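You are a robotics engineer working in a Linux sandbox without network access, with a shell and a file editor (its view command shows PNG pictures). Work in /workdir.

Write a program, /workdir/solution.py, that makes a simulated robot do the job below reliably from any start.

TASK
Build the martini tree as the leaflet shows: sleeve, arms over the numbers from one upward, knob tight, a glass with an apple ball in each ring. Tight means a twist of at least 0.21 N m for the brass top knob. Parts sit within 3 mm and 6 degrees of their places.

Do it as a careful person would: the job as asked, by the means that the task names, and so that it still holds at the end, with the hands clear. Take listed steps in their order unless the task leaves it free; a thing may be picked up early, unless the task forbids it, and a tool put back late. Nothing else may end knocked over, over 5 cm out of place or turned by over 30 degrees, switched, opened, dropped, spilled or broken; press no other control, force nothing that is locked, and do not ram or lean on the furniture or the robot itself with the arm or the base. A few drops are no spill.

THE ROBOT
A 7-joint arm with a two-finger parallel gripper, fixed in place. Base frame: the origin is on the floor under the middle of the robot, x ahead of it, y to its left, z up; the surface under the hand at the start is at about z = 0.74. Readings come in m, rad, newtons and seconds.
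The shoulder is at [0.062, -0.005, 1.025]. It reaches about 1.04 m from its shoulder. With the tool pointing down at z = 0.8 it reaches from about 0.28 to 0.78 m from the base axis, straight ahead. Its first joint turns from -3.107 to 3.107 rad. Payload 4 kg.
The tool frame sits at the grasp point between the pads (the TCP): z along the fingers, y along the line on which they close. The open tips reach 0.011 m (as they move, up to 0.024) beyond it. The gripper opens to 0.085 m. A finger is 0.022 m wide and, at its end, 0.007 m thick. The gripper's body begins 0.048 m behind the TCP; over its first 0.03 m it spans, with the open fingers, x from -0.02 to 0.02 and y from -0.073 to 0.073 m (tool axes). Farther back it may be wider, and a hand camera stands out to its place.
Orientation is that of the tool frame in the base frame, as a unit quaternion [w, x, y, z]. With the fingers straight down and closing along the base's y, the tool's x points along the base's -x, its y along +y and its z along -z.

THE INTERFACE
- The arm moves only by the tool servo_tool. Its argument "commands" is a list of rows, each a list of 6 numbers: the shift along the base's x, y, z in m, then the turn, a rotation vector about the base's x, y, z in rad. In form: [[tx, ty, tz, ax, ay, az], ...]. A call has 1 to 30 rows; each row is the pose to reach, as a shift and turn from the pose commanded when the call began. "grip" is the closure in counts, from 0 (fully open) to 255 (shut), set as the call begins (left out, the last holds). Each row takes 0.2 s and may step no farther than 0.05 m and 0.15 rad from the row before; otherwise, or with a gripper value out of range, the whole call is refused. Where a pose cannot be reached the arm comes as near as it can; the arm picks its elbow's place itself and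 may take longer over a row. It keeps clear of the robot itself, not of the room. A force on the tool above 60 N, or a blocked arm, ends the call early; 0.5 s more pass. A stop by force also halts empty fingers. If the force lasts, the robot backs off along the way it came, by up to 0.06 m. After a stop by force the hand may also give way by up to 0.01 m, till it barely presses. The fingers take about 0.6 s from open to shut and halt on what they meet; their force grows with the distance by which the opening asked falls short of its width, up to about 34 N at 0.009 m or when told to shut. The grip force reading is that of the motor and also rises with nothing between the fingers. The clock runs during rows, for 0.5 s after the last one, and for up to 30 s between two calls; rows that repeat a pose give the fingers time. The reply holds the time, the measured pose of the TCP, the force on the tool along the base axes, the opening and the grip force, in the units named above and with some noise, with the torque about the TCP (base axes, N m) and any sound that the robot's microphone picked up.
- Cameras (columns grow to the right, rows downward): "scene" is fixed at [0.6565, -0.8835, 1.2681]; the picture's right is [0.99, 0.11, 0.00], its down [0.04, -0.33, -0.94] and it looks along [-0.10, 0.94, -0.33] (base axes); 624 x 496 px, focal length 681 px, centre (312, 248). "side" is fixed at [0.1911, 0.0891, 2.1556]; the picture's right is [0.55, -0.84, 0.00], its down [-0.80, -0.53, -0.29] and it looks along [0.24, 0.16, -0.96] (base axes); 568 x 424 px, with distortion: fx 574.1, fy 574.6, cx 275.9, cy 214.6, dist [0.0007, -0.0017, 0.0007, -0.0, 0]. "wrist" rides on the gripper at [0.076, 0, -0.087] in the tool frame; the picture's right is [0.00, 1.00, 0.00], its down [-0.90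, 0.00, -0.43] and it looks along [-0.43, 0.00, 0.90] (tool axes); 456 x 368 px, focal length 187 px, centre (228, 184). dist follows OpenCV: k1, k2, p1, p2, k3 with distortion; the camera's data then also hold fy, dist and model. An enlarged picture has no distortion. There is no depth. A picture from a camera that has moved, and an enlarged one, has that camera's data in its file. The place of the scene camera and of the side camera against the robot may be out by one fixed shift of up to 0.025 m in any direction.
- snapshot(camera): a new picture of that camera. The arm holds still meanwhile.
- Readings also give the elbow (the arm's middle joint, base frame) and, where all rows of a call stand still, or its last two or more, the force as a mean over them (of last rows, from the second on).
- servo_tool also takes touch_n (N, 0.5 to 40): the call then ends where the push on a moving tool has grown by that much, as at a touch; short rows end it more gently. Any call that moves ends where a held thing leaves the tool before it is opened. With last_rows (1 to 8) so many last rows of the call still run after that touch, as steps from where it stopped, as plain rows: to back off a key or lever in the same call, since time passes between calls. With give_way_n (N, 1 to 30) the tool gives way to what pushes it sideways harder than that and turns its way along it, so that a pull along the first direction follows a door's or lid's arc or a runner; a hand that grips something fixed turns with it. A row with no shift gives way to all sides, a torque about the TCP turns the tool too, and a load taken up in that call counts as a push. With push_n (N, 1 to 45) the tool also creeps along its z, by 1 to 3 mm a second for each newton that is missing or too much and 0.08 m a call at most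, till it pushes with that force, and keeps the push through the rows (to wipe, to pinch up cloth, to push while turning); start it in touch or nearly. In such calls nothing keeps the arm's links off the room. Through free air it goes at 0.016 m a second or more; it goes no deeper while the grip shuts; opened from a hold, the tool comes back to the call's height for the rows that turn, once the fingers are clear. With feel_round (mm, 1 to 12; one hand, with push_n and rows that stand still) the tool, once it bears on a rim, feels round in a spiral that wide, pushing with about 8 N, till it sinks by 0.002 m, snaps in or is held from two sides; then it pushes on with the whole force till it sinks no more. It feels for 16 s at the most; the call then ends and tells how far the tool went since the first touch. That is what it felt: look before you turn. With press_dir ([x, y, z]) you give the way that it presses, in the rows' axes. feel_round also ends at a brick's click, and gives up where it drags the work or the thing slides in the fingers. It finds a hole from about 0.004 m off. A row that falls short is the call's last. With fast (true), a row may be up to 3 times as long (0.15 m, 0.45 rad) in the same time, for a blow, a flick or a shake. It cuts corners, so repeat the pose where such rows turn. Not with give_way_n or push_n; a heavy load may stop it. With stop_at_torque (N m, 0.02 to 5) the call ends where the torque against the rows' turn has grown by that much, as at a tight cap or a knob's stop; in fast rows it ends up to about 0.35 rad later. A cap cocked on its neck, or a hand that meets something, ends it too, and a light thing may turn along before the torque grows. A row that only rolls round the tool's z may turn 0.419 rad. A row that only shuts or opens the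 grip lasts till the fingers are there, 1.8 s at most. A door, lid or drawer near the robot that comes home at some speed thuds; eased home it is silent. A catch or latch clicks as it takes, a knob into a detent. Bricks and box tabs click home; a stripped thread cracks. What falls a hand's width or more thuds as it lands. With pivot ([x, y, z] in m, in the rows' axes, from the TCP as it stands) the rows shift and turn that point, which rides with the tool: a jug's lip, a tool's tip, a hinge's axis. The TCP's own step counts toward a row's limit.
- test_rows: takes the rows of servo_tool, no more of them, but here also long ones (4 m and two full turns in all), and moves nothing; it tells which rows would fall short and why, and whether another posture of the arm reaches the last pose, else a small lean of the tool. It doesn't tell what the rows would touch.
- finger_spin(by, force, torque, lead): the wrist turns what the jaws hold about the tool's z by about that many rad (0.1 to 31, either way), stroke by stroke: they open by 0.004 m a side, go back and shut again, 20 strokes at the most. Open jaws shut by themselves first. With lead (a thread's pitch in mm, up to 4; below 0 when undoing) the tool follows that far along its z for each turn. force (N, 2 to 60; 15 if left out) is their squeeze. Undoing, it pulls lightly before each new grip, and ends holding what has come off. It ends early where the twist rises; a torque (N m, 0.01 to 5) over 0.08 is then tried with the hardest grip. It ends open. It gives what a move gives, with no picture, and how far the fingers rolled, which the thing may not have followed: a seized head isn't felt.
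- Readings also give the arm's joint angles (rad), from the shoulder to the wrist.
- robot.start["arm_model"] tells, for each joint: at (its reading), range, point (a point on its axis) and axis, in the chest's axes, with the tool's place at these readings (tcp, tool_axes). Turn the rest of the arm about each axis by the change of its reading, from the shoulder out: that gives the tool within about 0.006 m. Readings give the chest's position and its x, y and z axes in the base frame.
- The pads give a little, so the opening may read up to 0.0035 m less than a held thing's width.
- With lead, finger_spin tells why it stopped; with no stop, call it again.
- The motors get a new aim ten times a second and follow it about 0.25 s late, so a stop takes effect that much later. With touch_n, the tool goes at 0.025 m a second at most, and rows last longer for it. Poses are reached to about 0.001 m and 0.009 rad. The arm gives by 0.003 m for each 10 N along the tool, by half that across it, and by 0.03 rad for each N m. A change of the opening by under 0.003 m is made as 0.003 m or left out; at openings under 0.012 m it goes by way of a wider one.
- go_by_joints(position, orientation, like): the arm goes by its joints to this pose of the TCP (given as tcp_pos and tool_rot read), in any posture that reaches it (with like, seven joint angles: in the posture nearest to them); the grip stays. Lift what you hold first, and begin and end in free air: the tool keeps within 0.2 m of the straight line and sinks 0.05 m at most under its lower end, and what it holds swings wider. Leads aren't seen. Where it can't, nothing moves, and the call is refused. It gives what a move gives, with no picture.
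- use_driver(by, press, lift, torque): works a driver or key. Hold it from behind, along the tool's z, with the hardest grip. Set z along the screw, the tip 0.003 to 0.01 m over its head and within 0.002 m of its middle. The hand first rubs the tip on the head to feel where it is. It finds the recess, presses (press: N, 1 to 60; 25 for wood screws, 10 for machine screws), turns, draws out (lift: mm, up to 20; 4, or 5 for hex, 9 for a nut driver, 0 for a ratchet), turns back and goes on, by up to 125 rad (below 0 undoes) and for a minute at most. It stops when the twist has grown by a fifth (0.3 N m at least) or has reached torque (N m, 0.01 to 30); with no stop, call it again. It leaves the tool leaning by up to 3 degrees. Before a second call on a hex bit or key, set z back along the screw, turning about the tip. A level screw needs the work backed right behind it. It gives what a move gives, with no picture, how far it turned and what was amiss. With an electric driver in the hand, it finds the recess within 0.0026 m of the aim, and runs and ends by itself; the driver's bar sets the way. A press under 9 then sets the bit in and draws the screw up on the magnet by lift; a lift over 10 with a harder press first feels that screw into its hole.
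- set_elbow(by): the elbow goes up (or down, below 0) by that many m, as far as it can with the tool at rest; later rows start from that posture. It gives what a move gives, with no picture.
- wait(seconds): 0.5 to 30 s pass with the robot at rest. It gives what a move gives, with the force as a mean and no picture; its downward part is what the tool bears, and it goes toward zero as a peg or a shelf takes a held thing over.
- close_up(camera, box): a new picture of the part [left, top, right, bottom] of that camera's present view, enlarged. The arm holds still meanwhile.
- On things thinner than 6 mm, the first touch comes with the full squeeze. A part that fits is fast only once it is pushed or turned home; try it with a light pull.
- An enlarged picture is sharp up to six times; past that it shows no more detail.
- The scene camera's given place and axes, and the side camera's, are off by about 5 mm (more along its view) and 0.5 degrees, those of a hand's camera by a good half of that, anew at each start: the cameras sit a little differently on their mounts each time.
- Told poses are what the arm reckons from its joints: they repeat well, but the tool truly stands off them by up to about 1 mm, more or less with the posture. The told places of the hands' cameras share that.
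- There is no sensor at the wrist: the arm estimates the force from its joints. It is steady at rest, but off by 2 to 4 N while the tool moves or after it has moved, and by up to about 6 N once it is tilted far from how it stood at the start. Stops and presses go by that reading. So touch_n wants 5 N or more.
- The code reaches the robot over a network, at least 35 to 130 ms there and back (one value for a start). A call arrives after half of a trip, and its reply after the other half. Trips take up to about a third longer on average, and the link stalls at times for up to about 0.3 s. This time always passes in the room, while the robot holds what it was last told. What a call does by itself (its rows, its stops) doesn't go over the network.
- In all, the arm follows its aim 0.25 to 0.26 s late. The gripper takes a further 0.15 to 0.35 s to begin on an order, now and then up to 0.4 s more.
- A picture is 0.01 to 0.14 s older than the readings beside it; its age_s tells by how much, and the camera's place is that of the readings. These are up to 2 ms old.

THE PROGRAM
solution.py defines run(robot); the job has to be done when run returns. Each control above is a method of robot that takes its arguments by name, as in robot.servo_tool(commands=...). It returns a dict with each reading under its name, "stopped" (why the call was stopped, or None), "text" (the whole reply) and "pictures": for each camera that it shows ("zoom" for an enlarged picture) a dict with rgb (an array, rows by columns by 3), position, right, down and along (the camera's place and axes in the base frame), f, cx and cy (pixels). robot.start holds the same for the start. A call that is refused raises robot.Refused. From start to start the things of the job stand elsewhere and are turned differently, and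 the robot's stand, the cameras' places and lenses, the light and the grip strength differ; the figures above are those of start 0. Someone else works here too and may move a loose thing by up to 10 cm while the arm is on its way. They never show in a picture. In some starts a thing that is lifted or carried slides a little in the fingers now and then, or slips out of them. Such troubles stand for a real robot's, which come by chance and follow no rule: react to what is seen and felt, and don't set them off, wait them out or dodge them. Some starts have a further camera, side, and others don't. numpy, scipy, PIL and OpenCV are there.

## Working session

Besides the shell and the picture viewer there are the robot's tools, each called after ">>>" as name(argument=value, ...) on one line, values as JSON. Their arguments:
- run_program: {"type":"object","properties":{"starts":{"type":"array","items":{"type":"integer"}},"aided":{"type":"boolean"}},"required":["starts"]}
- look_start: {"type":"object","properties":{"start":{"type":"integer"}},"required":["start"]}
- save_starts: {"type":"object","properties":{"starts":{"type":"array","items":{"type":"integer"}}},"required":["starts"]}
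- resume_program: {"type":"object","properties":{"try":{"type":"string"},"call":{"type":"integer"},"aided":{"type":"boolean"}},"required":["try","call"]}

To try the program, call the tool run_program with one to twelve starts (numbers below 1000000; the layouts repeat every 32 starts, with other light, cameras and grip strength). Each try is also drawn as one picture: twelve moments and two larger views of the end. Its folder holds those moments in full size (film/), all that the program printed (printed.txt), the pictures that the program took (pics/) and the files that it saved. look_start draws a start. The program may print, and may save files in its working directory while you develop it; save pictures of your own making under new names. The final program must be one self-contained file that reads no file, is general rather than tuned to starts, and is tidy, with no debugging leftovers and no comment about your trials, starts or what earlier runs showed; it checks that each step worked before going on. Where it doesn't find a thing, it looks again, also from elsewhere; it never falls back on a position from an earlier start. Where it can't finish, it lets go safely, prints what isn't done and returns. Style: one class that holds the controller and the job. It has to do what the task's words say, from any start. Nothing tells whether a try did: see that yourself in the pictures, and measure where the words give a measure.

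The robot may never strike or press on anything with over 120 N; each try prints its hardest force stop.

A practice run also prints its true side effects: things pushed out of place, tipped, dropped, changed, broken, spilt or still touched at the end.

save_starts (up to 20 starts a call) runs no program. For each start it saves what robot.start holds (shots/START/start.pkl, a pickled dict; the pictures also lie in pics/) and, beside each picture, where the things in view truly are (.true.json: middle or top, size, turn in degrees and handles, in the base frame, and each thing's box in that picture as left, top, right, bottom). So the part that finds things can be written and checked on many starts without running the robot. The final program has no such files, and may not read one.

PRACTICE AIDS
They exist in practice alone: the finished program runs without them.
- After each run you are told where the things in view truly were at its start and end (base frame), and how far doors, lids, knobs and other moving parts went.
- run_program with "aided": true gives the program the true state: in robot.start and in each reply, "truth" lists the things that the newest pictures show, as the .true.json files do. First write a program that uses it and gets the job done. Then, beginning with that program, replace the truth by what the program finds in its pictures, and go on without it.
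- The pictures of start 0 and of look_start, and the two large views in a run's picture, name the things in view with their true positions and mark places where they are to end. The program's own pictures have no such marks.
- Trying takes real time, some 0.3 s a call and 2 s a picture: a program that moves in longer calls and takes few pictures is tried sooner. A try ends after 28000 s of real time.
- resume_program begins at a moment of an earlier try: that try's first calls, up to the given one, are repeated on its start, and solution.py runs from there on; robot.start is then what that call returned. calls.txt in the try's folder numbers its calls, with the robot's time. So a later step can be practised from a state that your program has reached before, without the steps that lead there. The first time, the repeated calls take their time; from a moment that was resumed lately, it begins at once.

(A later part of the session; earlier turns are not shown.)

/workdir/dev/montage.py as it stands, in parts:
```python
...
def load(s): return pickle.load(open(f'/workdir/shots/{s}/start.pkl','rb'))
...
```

View /workdir/dev/m_scene0.png

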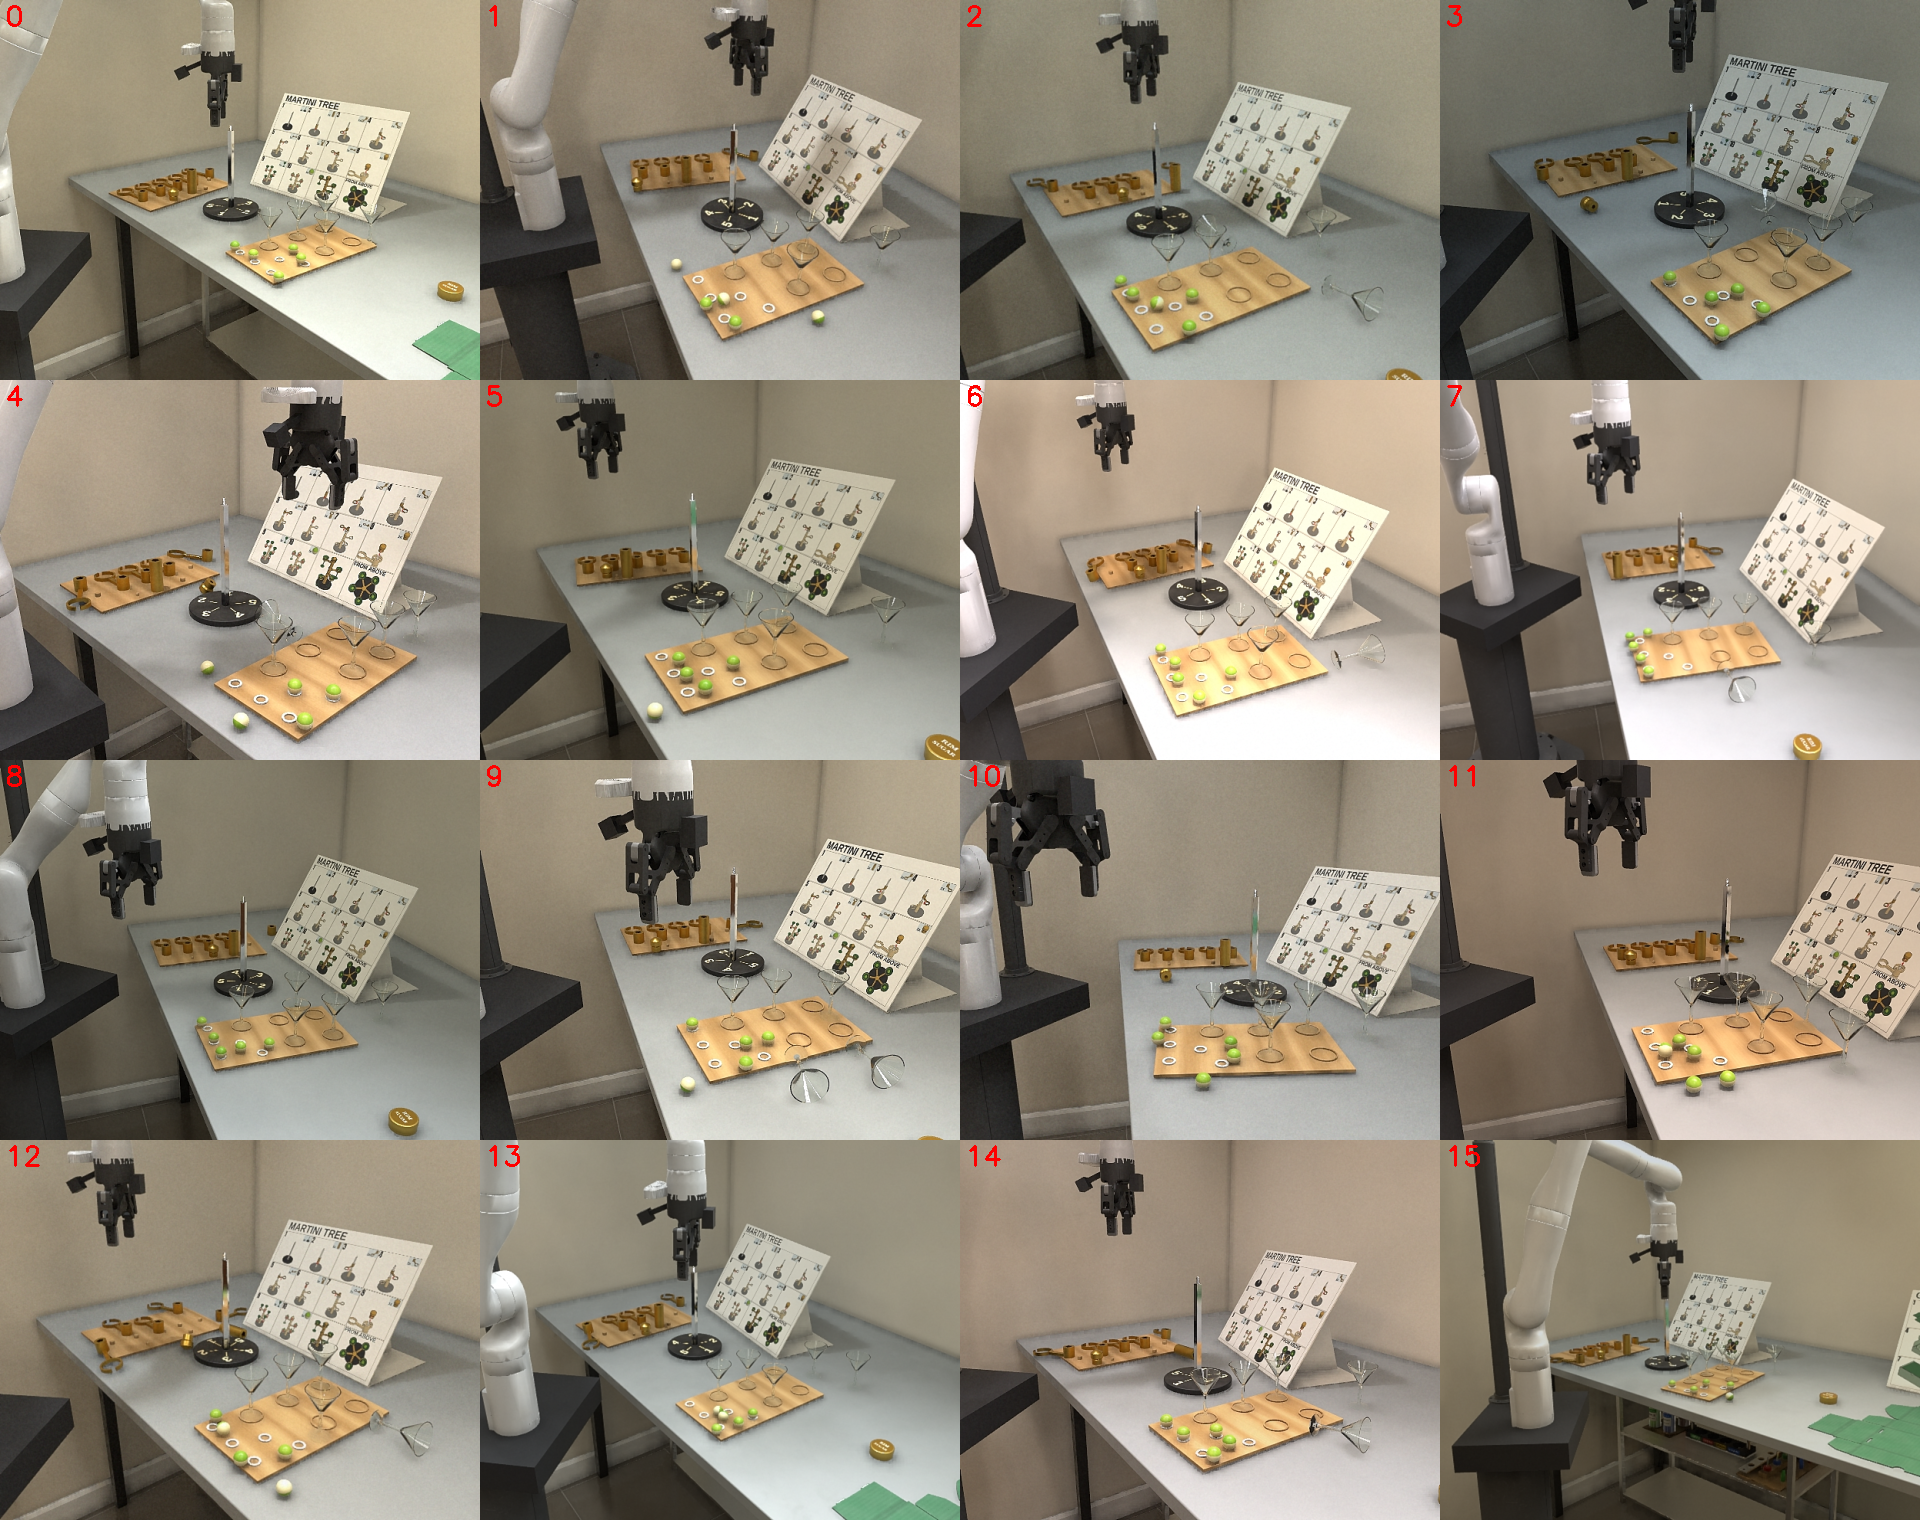

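View /workdir/dev/m_scene1.png

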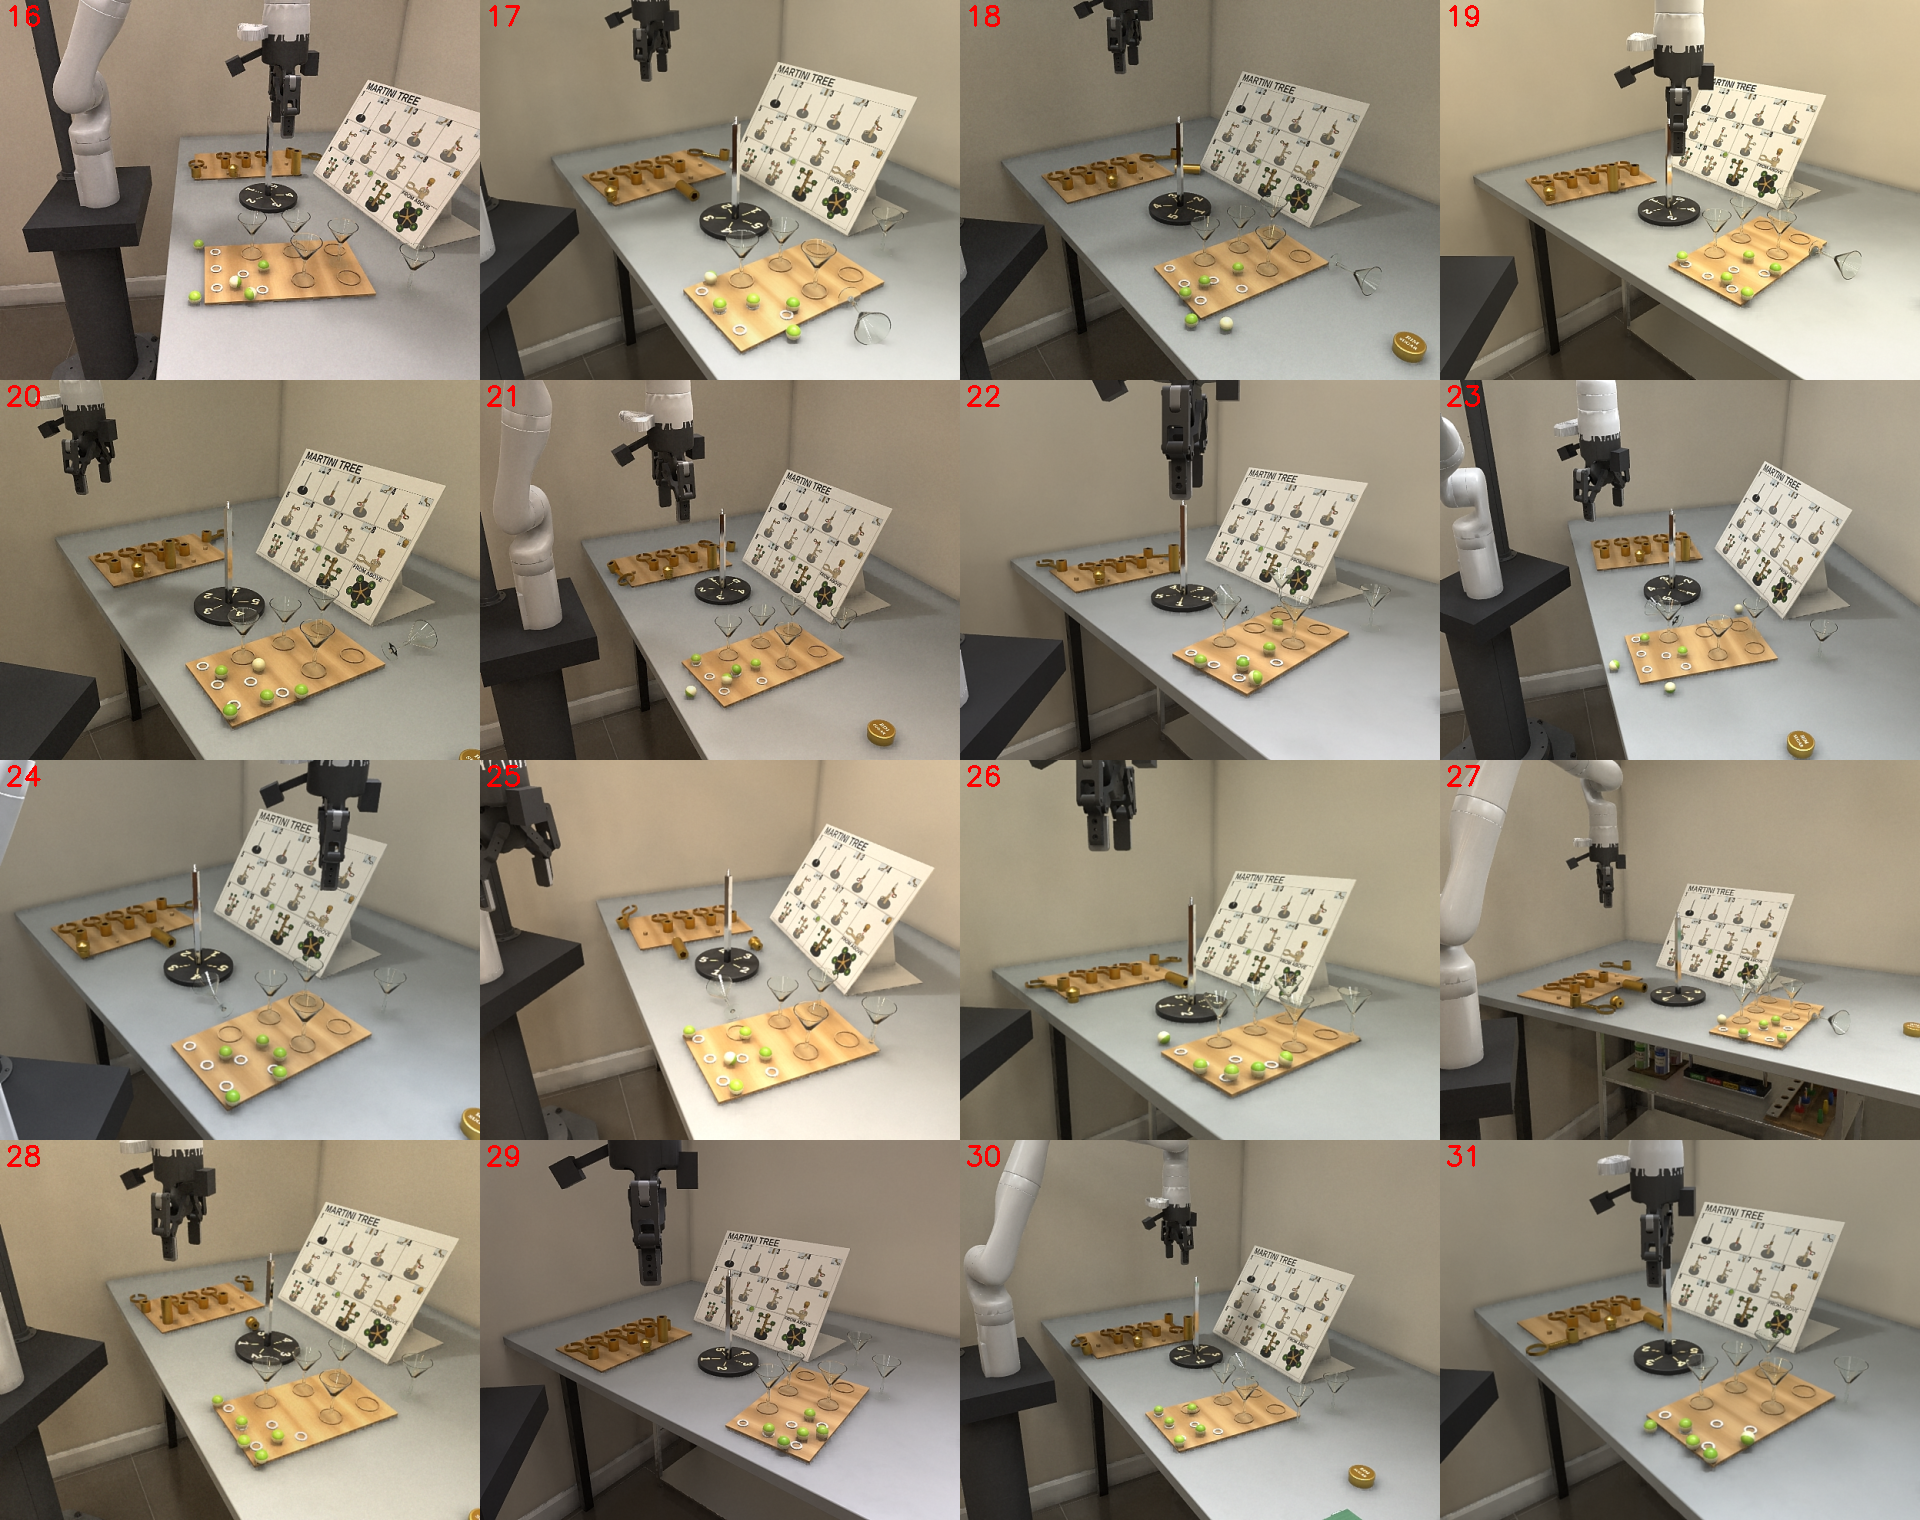

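```bash
cd /workdir; cat > dev/truths.py <<'EOF'
import json,glob,numpy as np
def things(s):
    out={}
    for f in sorted(glob.glob(f'/workdir/shots/{s}/pics/*.true.json')):
        for t in json.load(open(f))['things']:
            out[(t['name'],tuple(t.get('centre',t.get('top',[]))))]=t
    return list(out.values())
if __name__=='__main__':
  for s in range(32):
    T=things(s)
    names={}
    for t in T: names.setdefault(t['name'],[]).append(t)
    print('==',s,{k:len(v) for k,v in names.items()} if s<2 else [len(v) for k,v in sorted(names.items())])
    for t in T:
        if t['name']=='martini tree base' or (t['tilt']!=0 and t['name']!='apple ball') or t['name'] not in ('apple ball','tasting glass','brass tree arm','long brass sleeve'):
            print('   ',t['name'],t['centre'],t['size'],t['yaw'],t['tilt'],t['foot_top_z'],{k:v for k,v in t.items() if k not in('name','centre','size','yaw','tilt','foot_top_z','box')})
EOF
python3 dev/truths.py
```

```text
== 0 {'martini tree base': 1, 'long brass sleeve': 1, 'brass tree arm': 5, 'tasting glass': 5, 'apple ball': 4}
    martini tree base [0.484, 0.395, 0.858] [0.15, 0.15, 0.237] -18.0 0 [0.74, 0.977] {}
== 1 {'martini tree base': 1, 'long brass sleeve': 1, 'brass tree arm': 5, 'tasting glass': 5, 'apple ball': 4}
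    martini tree base [0.476, -0.147, 0.858] [0.15, 0.15, 0.237] 37.0 0 [0.74, 0.977] {}
    brass tree arm [0.642, 0.171, 0.759] [0.123, 0.048, 0.028] 127.0 7 [0.738, 0.779] {}
== 2 [4, 5, 1, 1, 5]
    martini tree base [0.487, 0.268, 0.858] [0.15, 0.15, 0.237] 48.0 0 [0.74, 0.977] {}
    tasting glass [0.891, 0.048, 0.763] [0.056, 0.056, 0.085] 60.0 84 [0.719, 0.807] {}
    tasting glass [0.635, 0.201, 0.763] [0.056, 0.056, 0.085] 49.0 84 [0.726, 0.801] {}
== 3 [4, 5, 1, 1, 5]
    martini tree base [0.492, 0.282, 0.858] [0.15, 0.15, 0.237] -90.0 0 [0.74, 0.977] {}
    tasting glass [0.652, 0.27, 0.763] [0.056, 0.056, 0.085] 3.0 84 [0.719, 0.806] {}
== 4 [4, 5, 1, 1, 5]
    martini tree base [0.495, -0.014, 0.858] [0.15, 0.15, 0.237] 132.0 0 [0.74, 0.977] {}
    tasting glass [0.502, -0.158, 0.763] [0.056, 0.056, 0.085] 177.0 84 [0.719, 0.807] {}
    brass tree arm [0.629, 0.284, 0.76] [0.123, 0.048, 0.028] 123.0 7 [0.739, 0.781] {}
== 5 [4, 5, 1, 1, 5]
    martini tree base [0.37, 0.397, 0.858] [0.15, 0.15, 0.237] 172.0 0 [0.74, 0.977] {}
== 6 [4, 5, 1, 1, 5]
    martini tree base [0.429, 0.356, 0.858] [0.15, 0.15, 0.237] 47.0 0 [0.74, 0.977] {}
    brass tree arm [0.111, 0.378, 0.761] [0.123, 0.048, 0.028] 119.0 15 [0.737, 0.786] {}
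    tasting glass [0.807, 0.208, 0.763] [0.056, 0.056, 0.085] -60.0 83 [0.719, 0.806] {}
    brass tree arm [0.314, 0.625, 0.761] [0.123, 0.048, 0.028] 167.0 12 [0.737, 0.786] {}
== 7 [4, 5, 1, 1, 5]
    martini tree base [0.481, 0.255, 0.858] [0.15, 0.15, 0.237] -147.0 0 [0.74, 0.977] {}
    tasting glass [0.77, -0.031, 0.763] [0.056, 0.056, 0.085] 39.0 83 [0.719, 0.806] {}
== 8 [4, 5, 1, 1, 5]
    martini tree base [0.493, 0.303, 0.858] [0.15, 0.15, 0.237] 12.0 0 [0.74, 0.977] {}
== 9 [4, 5, 1, 1, 5]
    martini tree base [0.429, 0.441, 0.858] [0.15, 0.15, 0.237] 156.0 0 [0.74, 0.977] {}
    tasting glass [0.783, 0.168, 0.763] [0.056, 0.056, 0.085] 41.0 84 [0.726, 0.8] {}
    brass tree arm [0.354, 0.697, 0.759] [0.123, 0.048, 0.028] 59.0 5 [0.74, 0.779] {}
    tasting glass [0.695, 0.095, 0.763] [0.056, 0.056, 0.085] 23.0 84 [0.719, 0.806] {}
== 10 [4, 5, 1, 1, 5]
    martini tree base [0.533, 0.361, 0.858] [0.15, 0.15, 0.237] 33.0 0 [0.74, 0.977] {}
== 11 [4, 5, 1, 1, 5]
    martini tree base [0.57, 0.343, 0.858] [0.15, 0.15, 0.237] -11.0 0 [0.74, 0.977] {}
    brass tree arm [0.446, 0.682, 0.759] [0.123, 0.048, 0.028] 66.0 5 [0.739, 0.779] {}
== 12 [4, 5, 1, 1, 5]
    martini tree base [0.427, 0.448, 0.858] [0.15, 0.15, 0.237] -134.0 0 [0.74, 0.977] {}
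    long brass sleeve [0.428, 0.558, 0.754] [0.028, 0.028, 0.07] -125.0 90 [0.74, 0.768] {}
    brass tree arm [0.172, 0.376, 0.76] [0.123, 0.048, 0.028] -56.0 11 [0.739, 0.78] {}
    tasting glass [0.75, 0.15, 0.763] [0.056, 0.056, 0.085] 44.0 84 [0.724, 0.803] {}
== 13 [4, 5, 1, 1, 5]
    martini tree base [0.362, 0.417, 0.858] [0.15, 0.15, 0.237] 53.0 0 [0.74, 0.977] {}
    brass tree arm [0.06, 0.414, 0.76] [0.123, 0.048, 0.028] -65.0 9 [0.739, 0.781] {}
== 14 [4, 5, 1, 1, 5]
    martini tree base [0.541, 0.234, 0.858] [0.15, 0.15, 0.237] -36.0 0 [0.74, 0.977] {}
    long brass sleeve [0.472, 0.419, 0.754] [0.028, 0.028, 0.07] -21.0 90 [0.74, 0.768] {}
    brass tree arm [0.356, 0.607, 0.759] [0.123, 0.048, 0.028] 116.0 8 [0.739, 0.779] {}
    tasting glass [0.818, 0.013, 0.763] [0.056, 0.056, 0.085] -117.0 84 [0.726, 0.801] {}
== 15 [4, 5, 1, 1, 5]
    martini tree base [0.391, 0.468, 0.858] [0.15, 0.15, 0.237] -126.0 0 [0.74, 0.977] {}
== 16 [4, 5, 1, 1, 5]
    martini tree base [0.488, -0.044, 0.858] [0.15, 0.15, 0.237] -132.0 0 [0.74, 0.977] {}
    brass tree arm [0.649, 0.226, 0.759] [0.123, 0.048, 0.028] 1.0 5 [0.74, 0.778] {}
== 17 [4, 5, 1, 1, 5]
    martini tree base [0.523, 0.239, 0.858] [0.15, 0.15, 0.237] 140.0 0 [0.74, 0.977] {}
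    long brass sleeve [0.384, 0.343, 0.754] [0.028, 0.028, 0.07] -134.0 90 [0.734, 0.773] {}
    tasting glass [0.777, -0.017, 0.763] [0.056, 0.056, 0.085] 44.0 84 [0.724, 0.801] {}
    brass tree arm [0.368, 0.586, 0.759] [0.123, 0.048, 0.028] 174.0 7 [0.738, 0.779] {}
== 18 [4, 5, 1, 1, 5]
    martini tree base [0.453, 0.334, 0.858] [0.15, 0.15, 0.237] 66.0 0 [0.74, 0.977] {}
    long brass sleeve [0.433, 0.556, 0.754] [0.028, 0.028, 0.07] -86.0 90 [0.735, 0.774] {}
    tasting glass [0.819, 0.113, 0.763] [0.056, 0.056, 0.085] -144.0 84 [0.719, 0.807] {}
    brass tree arm [0.333, 0.639, 0.76] [0.123, 0.048, 0.028] -152.0 5 [0.739, 0.78] {}
== 19 [4, 5, 1, 1, 5]
    martini tree base [0.466, 0.419, 0.858] [0.15, 0.15, 0.237] -137.0 0 [0.74, 0.977] {}
    tasting glass [0.779, 0.181, 0.763] [0.056, 0.056, 0.085] -119.0 84 [0.726, 0.8] {}
== 20 [4, 5, 1, 1, 5]
    martini tree base [0.319, 0.493, 0.858] [0.15, 0.15, 0.237] 180.0 0 [0.74, 0.977] {}
    tasting glass [0.67, 0.413, 0.763] [0.056, 0.056, 0.085] 40.0 84 [0.731, 0.796] {}
    brass tree arm [0.183, 0.872, 0.759] [0.123, 0.048, 0.028] 67.0 4 [0.74, 0.777] {}
== 21 [4, 5, 1, 1, 5]
    martini tree base [0.516, -0.051, 0.858] [0.15, 0.15, 0.237] -175.0 0 [0.74, 0.977] {}
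    brass tree arm [0.29, 0.149, 0.76] [0.123, 0.048, 0.028] -83.0 21 [0.736, 0.785] {}
    brass tree arm [0.625, 0.229, 0.76] [0.123, 0.048, 0.028] 136.0 7 [0.739, 0.781] {}
== 22 [4, 5, 1, 1, 5]
    martini tree base [0.354, 0.446, 0.858] [0.15, 0.15, 0.237] 0.0 0 [0.74, 0.977] {}
    tasting glass [0.473, 0.383, 0.763] [0.056, 0.056, 0.085] -142.0 84 [0.719, 0.807] {}
== 23 [4, 5, 1, 1, 5]
    martini tree base [0.493, 0.234, 0.858] [0.15, 0.15, 0.237] 89.0 0 [0.74, 0.977] {}
    tasting glass [0.547, 0.107, 0.763] [0.056, 0.056, 0.085] 54.0 84 [0.724, 0.801] {}
== 24 [4, 5, 1, 1, 5]
    martini tree base [0.21, 0.532, 0.858] [0.15, 0.15, 0.237] 151.0 0 [0.74, 0.977] {}
    long brass sleeve [0.101, 0.646, 0.754] [0.028, 0.028, 0.07] 47.0 90 [0.736, 0.771] {}
    tasting glass [0.268, 0.4, 0.763] [0.056, 0.056, 0.085] 32.0 84 [0.722, 0.804] {}
== 25 [4, 5, 1, 1, 5]
    martini tree base [0.552, 0.257, 0.858] [0.15, 0.15, 0.237] -3.0 0 [0.74, 0.977] {}
    long brass sleeve [0.42, 0.272, 0.754] [0.028, 0.028, 0.07] -139.0 90 [0.734, 0.773] {}
    brass tree arm [0.189, 0.381, 0.764] [0.123, 0.048, 0.028] 113.0 19 [0.735, 0.793] {}
    tasting glass [0.612, 0.102, 0.763] [0.056, 0.056, 0.085] -133.0 84 [0.719, 0.806] {}
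== 26 [4, 5, 1, 1, 5]
    martini tree base [0.494, 0.254, 0.858] [0.15, 0.15, 0.237] -73.0 0 [0.74, 0.977] {}
    long brass sleeve [0.433, 0.432, 0.754] [0.028, 0.028, 0.07] 45.0 90 [0.738, 0.769] {}
    brass tree arm [0.364, 0.639, 0.759] [0.123, 0.048, 0.028] 59.0 4 [0.74, 0.778] {}
== 27 [4, 5, 1, 1, 5]
    martini tree base [0.578, 0.254, 0.858] [0.15, 0.15, 0.237] 165.0 0 [0.74, 0.977] {}
    long brass sleeve [0.479, 0.355, 0.754] [0.028, 0.028, 0.07] -140.0 90 [0.734, 0.773] {}
    brass tree arm [0.347, 0.222, 0.759] [0.123, 0.048, 0.028] -33.0 4 [0.74, 0.778] {}
    tasting glass [0.852, -0.043, 0.763] [0.056, 0.056, 0.085] -160.0 83 [0.719, 0.806] {}
== 28 [4, 5, 1, 1, 5]
    martini tree base [0.54, 0.311, 0.858] [0.15, 0.15, 0.237] -80.0 0 [0.74, 0.977] {}
== 29 [4, 5, 1, 1, 5]
    martini tree base [0.581, 0.279, 0.858] [0.15, 0.15, 0.237] -94.0 0 [0.74, 0.977] {}
== 30 [4, 5, 1, 1, 5]
    martini tree base [0.546, -0.182, 0.858] [0.15, 0.15, 0.237] -88.0 0 [0.74, 0.977] {}
    brass tree arm [0.289, 0.038, 0.76] [0.123, 0.048, 0.028] 89.0 15 [0.74, 0.78] {}
    tasting glass [0.593, -0.352, 0.763] [0.056, 0.056, 0.085] -12.0 84 [0.719, 0.807] {}
== 31 [4, 5, 1, 1, 5]
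    martini tree base [0.513, 0.307, 0.858] [0.15, 0.15, 0.237] -180.0 0 [0.74, 0.977] {}
    long brass sleeve [0.455, 0.48, 0.754] [0.028, 0.028, 0.07] 45.0 90 [0.737, 0.77] {}
```

```bash
cd /workdir; cat > solution.py <<'EOF'
import numpy as np, cv2
def run(robot):
    print(robot.start.keys())
    for t in robot.start.get('truth',[]): print(t)
    def z(cam,box,name):
        r=robot.close_up(camera=cam,box=box)
        p=r['pictures']['zoom']
        print(name,r['text'],{k:(v if k!='rgb' else v.shape) for k,v in p.items()})
        cv2.imwrite(name+'.png',p['rgb'][:,:,::-1])
    # start 3 leaflet
    z('scene',[330,60,590,300],'leaf')
    for i,(x,y) in enumerate([(345,80),(450,90),(335,140),(440,150),(325,195),(430,200)]):
        z('scene',[x,y,x+125,y+100],'leaf%d'%i)
    z('scene',[110,150,330,300],'brass')
    z('scene',[160,190,264,290],'brass2')
    z('scene',[260,120,400,310],'base')
    z('scene',[380,220,580,380],'glass')
EOF
```

```text
(no output)
```

>>> run_program(starts=[3], aided=true)

```text
start 3: the program ran to its end; ended at 1 s after 11 calls; force stops 0; side effects: none; picture: runs/003_start3/film.png
truly, at the start (base frame, m): martini tree base middle [0.492, 0.282, 0.858], turned -90.0 degrees; long brass sleeve middle [0.323, 0.409, 0.783], turned 16.0 degrees; brass tree arm middle [0.107, 0.416, 0.762], turned 112.0 degrees; tasting glass middle [0.809, 0.213, 0.782], turned -19.0 degrees; apple ball middle [0.498, 0.023, 0.759], turned -46.0 degrees; brass tree arm middle [0.188, 0.443, 0.762], turned 131.0 degrees; tasting glass middle [0.652, 0.27, 0.763], turned 3.0 degrees; apple ball middle [0.607, 0.01, 0.759], turned 179.0 degrees; brass tree arm middle [0.235, 0.484, 0.762], turned 131.0 degrees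; tasting glass middle [0.557, 0.067, 0.79], turned -46.0 degrees; apple ball middle [0.57, -0.016, 0.759], turned 180.0 degrees; brass tree arm middle [0.282, 0.524, 0.762], turned 131.0 degrees; tasting glass middle [0.742, 0.122, 0.79], turned -46.0 degrees; apple ball middle [0.591, -0.086, 0.759], turned 50.0 degrees; brass tree arm middle [0.337, 0.687, 0.754], turned -171.0 degrees; tasting glass middle [0.681, 0.062, 0.79], turned -46.0 degrees
truly, at the end (base frame, m): martini tree base middle [0.492, 0.282, 0.858], turned -90.0 degrees; long brass sleeve middle [0.323, 0.409, 0.783], turned 16.0 degrees; brass tree arm middle [0.107, 0.416, 0.762], turned 112.0 degrees; tasting glass middle [0.809, 0.213, 0.782], turned -19.0 degrees; apple ball middle [0.498, 0.023, 0.759], turned -46.0 degrees; brass tree arm middle [0.188, 0.443, 0.762], turned 131.0 degrees; tasting glass middle [0.652, 0.27, 0.763], turned 3.0 degrees; apple ball middle [0.607, 0.01, 0.759], turned 179.0 degrees; brass tree arm middle [0.235, 0.484, 0.762], turned 131.0 degrees; tasting glass middle [0.557, 0.067, 0.79], turned -46.0 degrees; apple ball middle [0.57, -0.016, 0.759], turned 180.0 degrees; brass tree arm middle [0.282, 0.524, 0.762], turned 131.0 degrees; tasting glass middle [0.742, 0.122, 0.79], turned -46.0 degrees; apple ball middle [0.591, -0.086, 0.759], turned 50.0 degrees; brass tree arm middle [0.337, 0.687, 0.754], turned -171.0 degrees; tasting glass middle [0.681, 0.062, 0.79], turned -46.0 degrees
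1, 'rgb': (496, 624, 3)}
leaf2 4.96 times; it has an f, cx and cy of its own {'position': array([ 0.6294, -0.5744,  1.2234]), 'right': array([0.9871, 0.1603, 0.    ]), 'down': array([ 0.0692, -0.4263, -0.9019]), 'along': array([-0.1446,  0.8903, -0.4319]), 'f': 3013.5, 'cx': -112.1, 'cy': 535.7, 'age_s': 0.091, 'rgb': (496, 624, 3)}
leaf3 4.96 times; it has an f, cx and cy of its own {'position': array([ 0.6294, -0.5744,  1.2234]), 'right': array([0.9871, 0.1603, 0.    ]), 'down': array([ 0.0692, -0.4263, -0.9019]), 'along': array([-0.1446,  0.8903, -0.4319]), 'f': 3013.5, 'cx': -632.9, 'cy': 486.1, 'age_s': 0.094, 'rgb': (496, 624, 3)}
leaf4 4.96 times; it has an f, cx and cy of its own {'position': array([ 0.6294, -0.5744,  1.2234]), 'right': array([0.9871, 0.1603, 0.    ]), 'down': array([ 0.0692, -0.4263, -0.9019]), 'along': array([-0.1446,  0.8903, -0.4319]), 'f': 3013.5, 'cx': -62.5, 'cy': 262.9, 'age_s': 0.121, 'rgb': (496, 624, 3)}
leaf5 4.96 times; it has an f, cx and cy of its own {'position': array([ 0.6294, -0.5744,  1.2234]), 'right': array([0.9871, 0.1603, 0.    ]), 'down': array([ 0.0692, -0.4263, -0.9019]), 'along': array([-0.1446,  0.8903, -0.4319]), 'f': 3013.5, 'cx': -583.3, 'cy': 238.1, 'age_s': 0.091, 'rgb': (496, 624, 3)}
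brass 2.84 times; it has an f, cx and cy of its own {'position': array([ 0.6294, -0.5744,  1.2234]), 'right': array([0.9871, 0.1603, 0.    ]), 'down': array([ 0.0692, -0.4263, -0.9019]), 'along': array([-0.1446,  0.8903, -0.4319]), 'f': 1723.3, 'cx': 572.9, 'cy': 313.2, 'age_s': 0.094, 'rgb': (496, 624, 3)}
brass2 4.96 times; it has an f, cx and cy of its own {'position': array([ 0.6294, -0.5744,  1.2234]), 'right': array([0.9871, 0.1603, 0.    ]), 'down': array([ 0.0692, -0.4263, -0.9019]), 'along': array([-0.1446,  0.8903, -0.4319]), 'f': 3013.5, 'cx': 808.0, 'cy': 287.7, 'age_s': 0.098, 'rgb': (496, 624, 3)}
base 2.61 times; it has an f, cx and cy of its own {'position': array([ 0.6294, -0.5744,  1.2234]), 'right': array([0.9871, 0.1603, 0.    ]), 'down': array([ 0.0692, -0.4263, -0.9019]), 'along': array([-0.1446,  0.8903, -0.4319]), 'f': 1586.1, 'cx': 265.0, 'cy': 334.1, 'age_s': 0.091, 'rgb': (496, 624, 3)}
glass 3.10 times; it has an f, cx and cy of its own {'position': array([ 0.6294, -0.5744,  1.2234]), 'right': array([0.9871, 0.1603, 0.    ]), 'down': array([ 0.0692, -0.4263, -0.9019]), 'along': array([-0.1446,  0.8903, -0.4319]), 'f': 1883.4, 'cx': -208.8, 'cy': 86.8, 'age_s': 0.094, 'rgb': (496, 624, 3)}
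```

```bash
cd /workdir; ls runs/003_start3 runs/003_start3/*/; head -c 2500 runs/003_start3/printed.txt; cd runs/003_start3; python3 -c "
import cv2,numpy as np
a=[cv2.imread(f'leaf{i}.png') for i in range(6)]
cv2.imwrite('/workdir/dev/t.png',np.vstack([np.hstack(a[0:2]),np.hstack(a[2:4]),np.hstack(a[4:6])]))
a=[cv2.imread(f'{n}.png') for n in ['brass','brass2','base','glass']]
cv2.imwrite('/workdir/dev/t2.png',np.vstack([np.hstack(a[0:2]),np.hstack(a[2:4])]))
"
```

```text
runs/003_start3:
base.png
brass.png
brass2.png
calls.txt
film
film.png
glass.png
leaf.png
leaf0.png
leaf1.png
leaf2.png
leaf3.png
leaf4.png
leaf5.png
pics
printed.txt
solution.py

runs/003_start3/film/:
00_0s.png
01_0s.png
02_0s.png
03_0s.png
04_0s.png
05_0s.png
06_1s.png
07_1s.png
08_1s.png
09_1s.png
10_1s.png
11_1s.png

runs/003_start3/pics/:
000_scene.json
000_scene.png
000_side.json
000_side.png
000_wrist.json
000_wrist.png
001_zoom.json
001_zoom.png
002_zoom.json
002_zoom.png
003_zoom.json
003_zoom.png
004_zoom.json
004_zoom.png
005_zoom.json
005_zoom.png
006_zoom.json
006_zoom.png
007_zoom.json
007_zoom.png
008_zoom.json
008_zoom.png
009_zoom.json
009_zoom.png
010_zoom.json
010_zoom.png
011_zoom.json
011_zoom.png
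dict_keys(['stopped', 'text', 'clock', 'tcp_pos', 'tool_rot', 'ft_force', 'torque', 'gripper_width', 'grip_force', 'joint angles', 'elbow', 'chest position', 'chest axes', 'truth', 'pictures', 'arm_model'])
{'name': 'martini tree base', 'centre': [0.492, 0.282, 0.858], 'size': [0.15, 0.15, 0.237], 'yaw': -90.0, 'tilt': 0, 'foot_top_z': [0.74, 0.977]}
{'name': 'long brass sleeve', 'centre': [0.323, 0.409, 0.783], 'size': [0.028, 0.028, 0.07], 'yaw': 16.0, 'tilt': 0, 'foot_top_z': [0.748, 0.818]}
{'name': 'brass tree arm', 'centre': [0.107, 0.416, 0.762], 'size': [0.123, 0.048, 0.028], 'yaw': 112.0, 'tilt': 0, 'foot_top_z': [0.748, 0.776]}
{'name': 'tasting glass', 'centre': [0.809, 0.213, 0.782], 'size': [0.056, 0.056, 0.085], 'yaw': -19.0, 'tilt': 0, 'foot_top_z': [0.74, 0.825]}
{'name': 'apple ball', 'centre': [0.498, 0.023, 0.759], 'size': [0.022, 0.022, 0.022], 'yaw': -46.0, 'tilt': 0, 'foot_top_z': [0.748, 0.77]}
{'name': 'brass tree arm', 'centre': [0.188, 0.443, 0.762], 'size': [0.123, 0.048, 0.028], 'yaw': 131.0, 'tilt': 0, 'foot_top_z': [0.748, 0.776]}
{'name': 'tasting glass', 'centre': [0.652, 0.27, 0.763], 'size': [0.056, 0.056, 0.085], 'yaw': 3.0, 'tilt': 84, 'foot_top_z': [0.719, 0.806]}
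{'name': 'apple ball', 'centre': [0.607, 0.01, 0.759], 'size': [0.022, 0.022, 0.022], 'yaw': 179.0, 'tilt': 0, 'foot_top_z': [0.748, 0.77]}
{'name': 'brass tree arm', 'centre': [0.235, 0.484, 0.762], 'size': [0.123, 0.048, 0.028], 'yaw': 131.0, 'tilt': 0, 'foot_top_z': [0.748, 0.776]}
{'name': 'tasting glass', 'centre': [0.557, 0.067, 0.79], 'size': [0.056, 0.056, 0.085], 'yaw': -46.0, 'tilt': 0, 'foot_top_z': [0.748, 0.833]}
{'name': 'apple ball', 'centre': [0.57, -0.016, 0.759], 'size': [0.022, 0.022, 0.022], 'yaw': 180.0, 'tilt': 0, 'foot_top_z': [0.748, 0.77]}
{'name': 'brass tree arm', 'centre': [0.282, 0.524, 0.762], 'size': [0.123, 0.048, 0.028], 'yaw': 131.0, 'tilt': 0, 'foot_top_z': [0.748, 0.776]}
{'name': 'tasting glass', 'centre': [0.742, 0.122, 0.79], 'size': [0.056, 0.056, 0.085], 'yaw': -46.0, 'tilt': 0, 'foot_top_z': [0.748, 0.833]}
{'name': 'apple ball', 'centre': [0.591, -0.086, 0.759], 'size': [0.022, 0.022, 0.022], 'yaw': 50.0, 'tilt': 0, 'foot_top_z': [0.748, 0.77]}
{'name': 'brass tree arm', 'centre': [0.337, 0.687, 0.754], 'size': [0.123, 0.048, 0.028], 'yaw': -171.0, 'tilt': 0, 'foot_top_z': [0.74, 0.768]}
{'name': 'tasting glass', 'centre': [0.681, 0.062, 0.79], 'size': [0.056, 0.056, 0.085], 'yaw': -46.0, 'tilt': 0, 'foot_top_z': [0.7
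```

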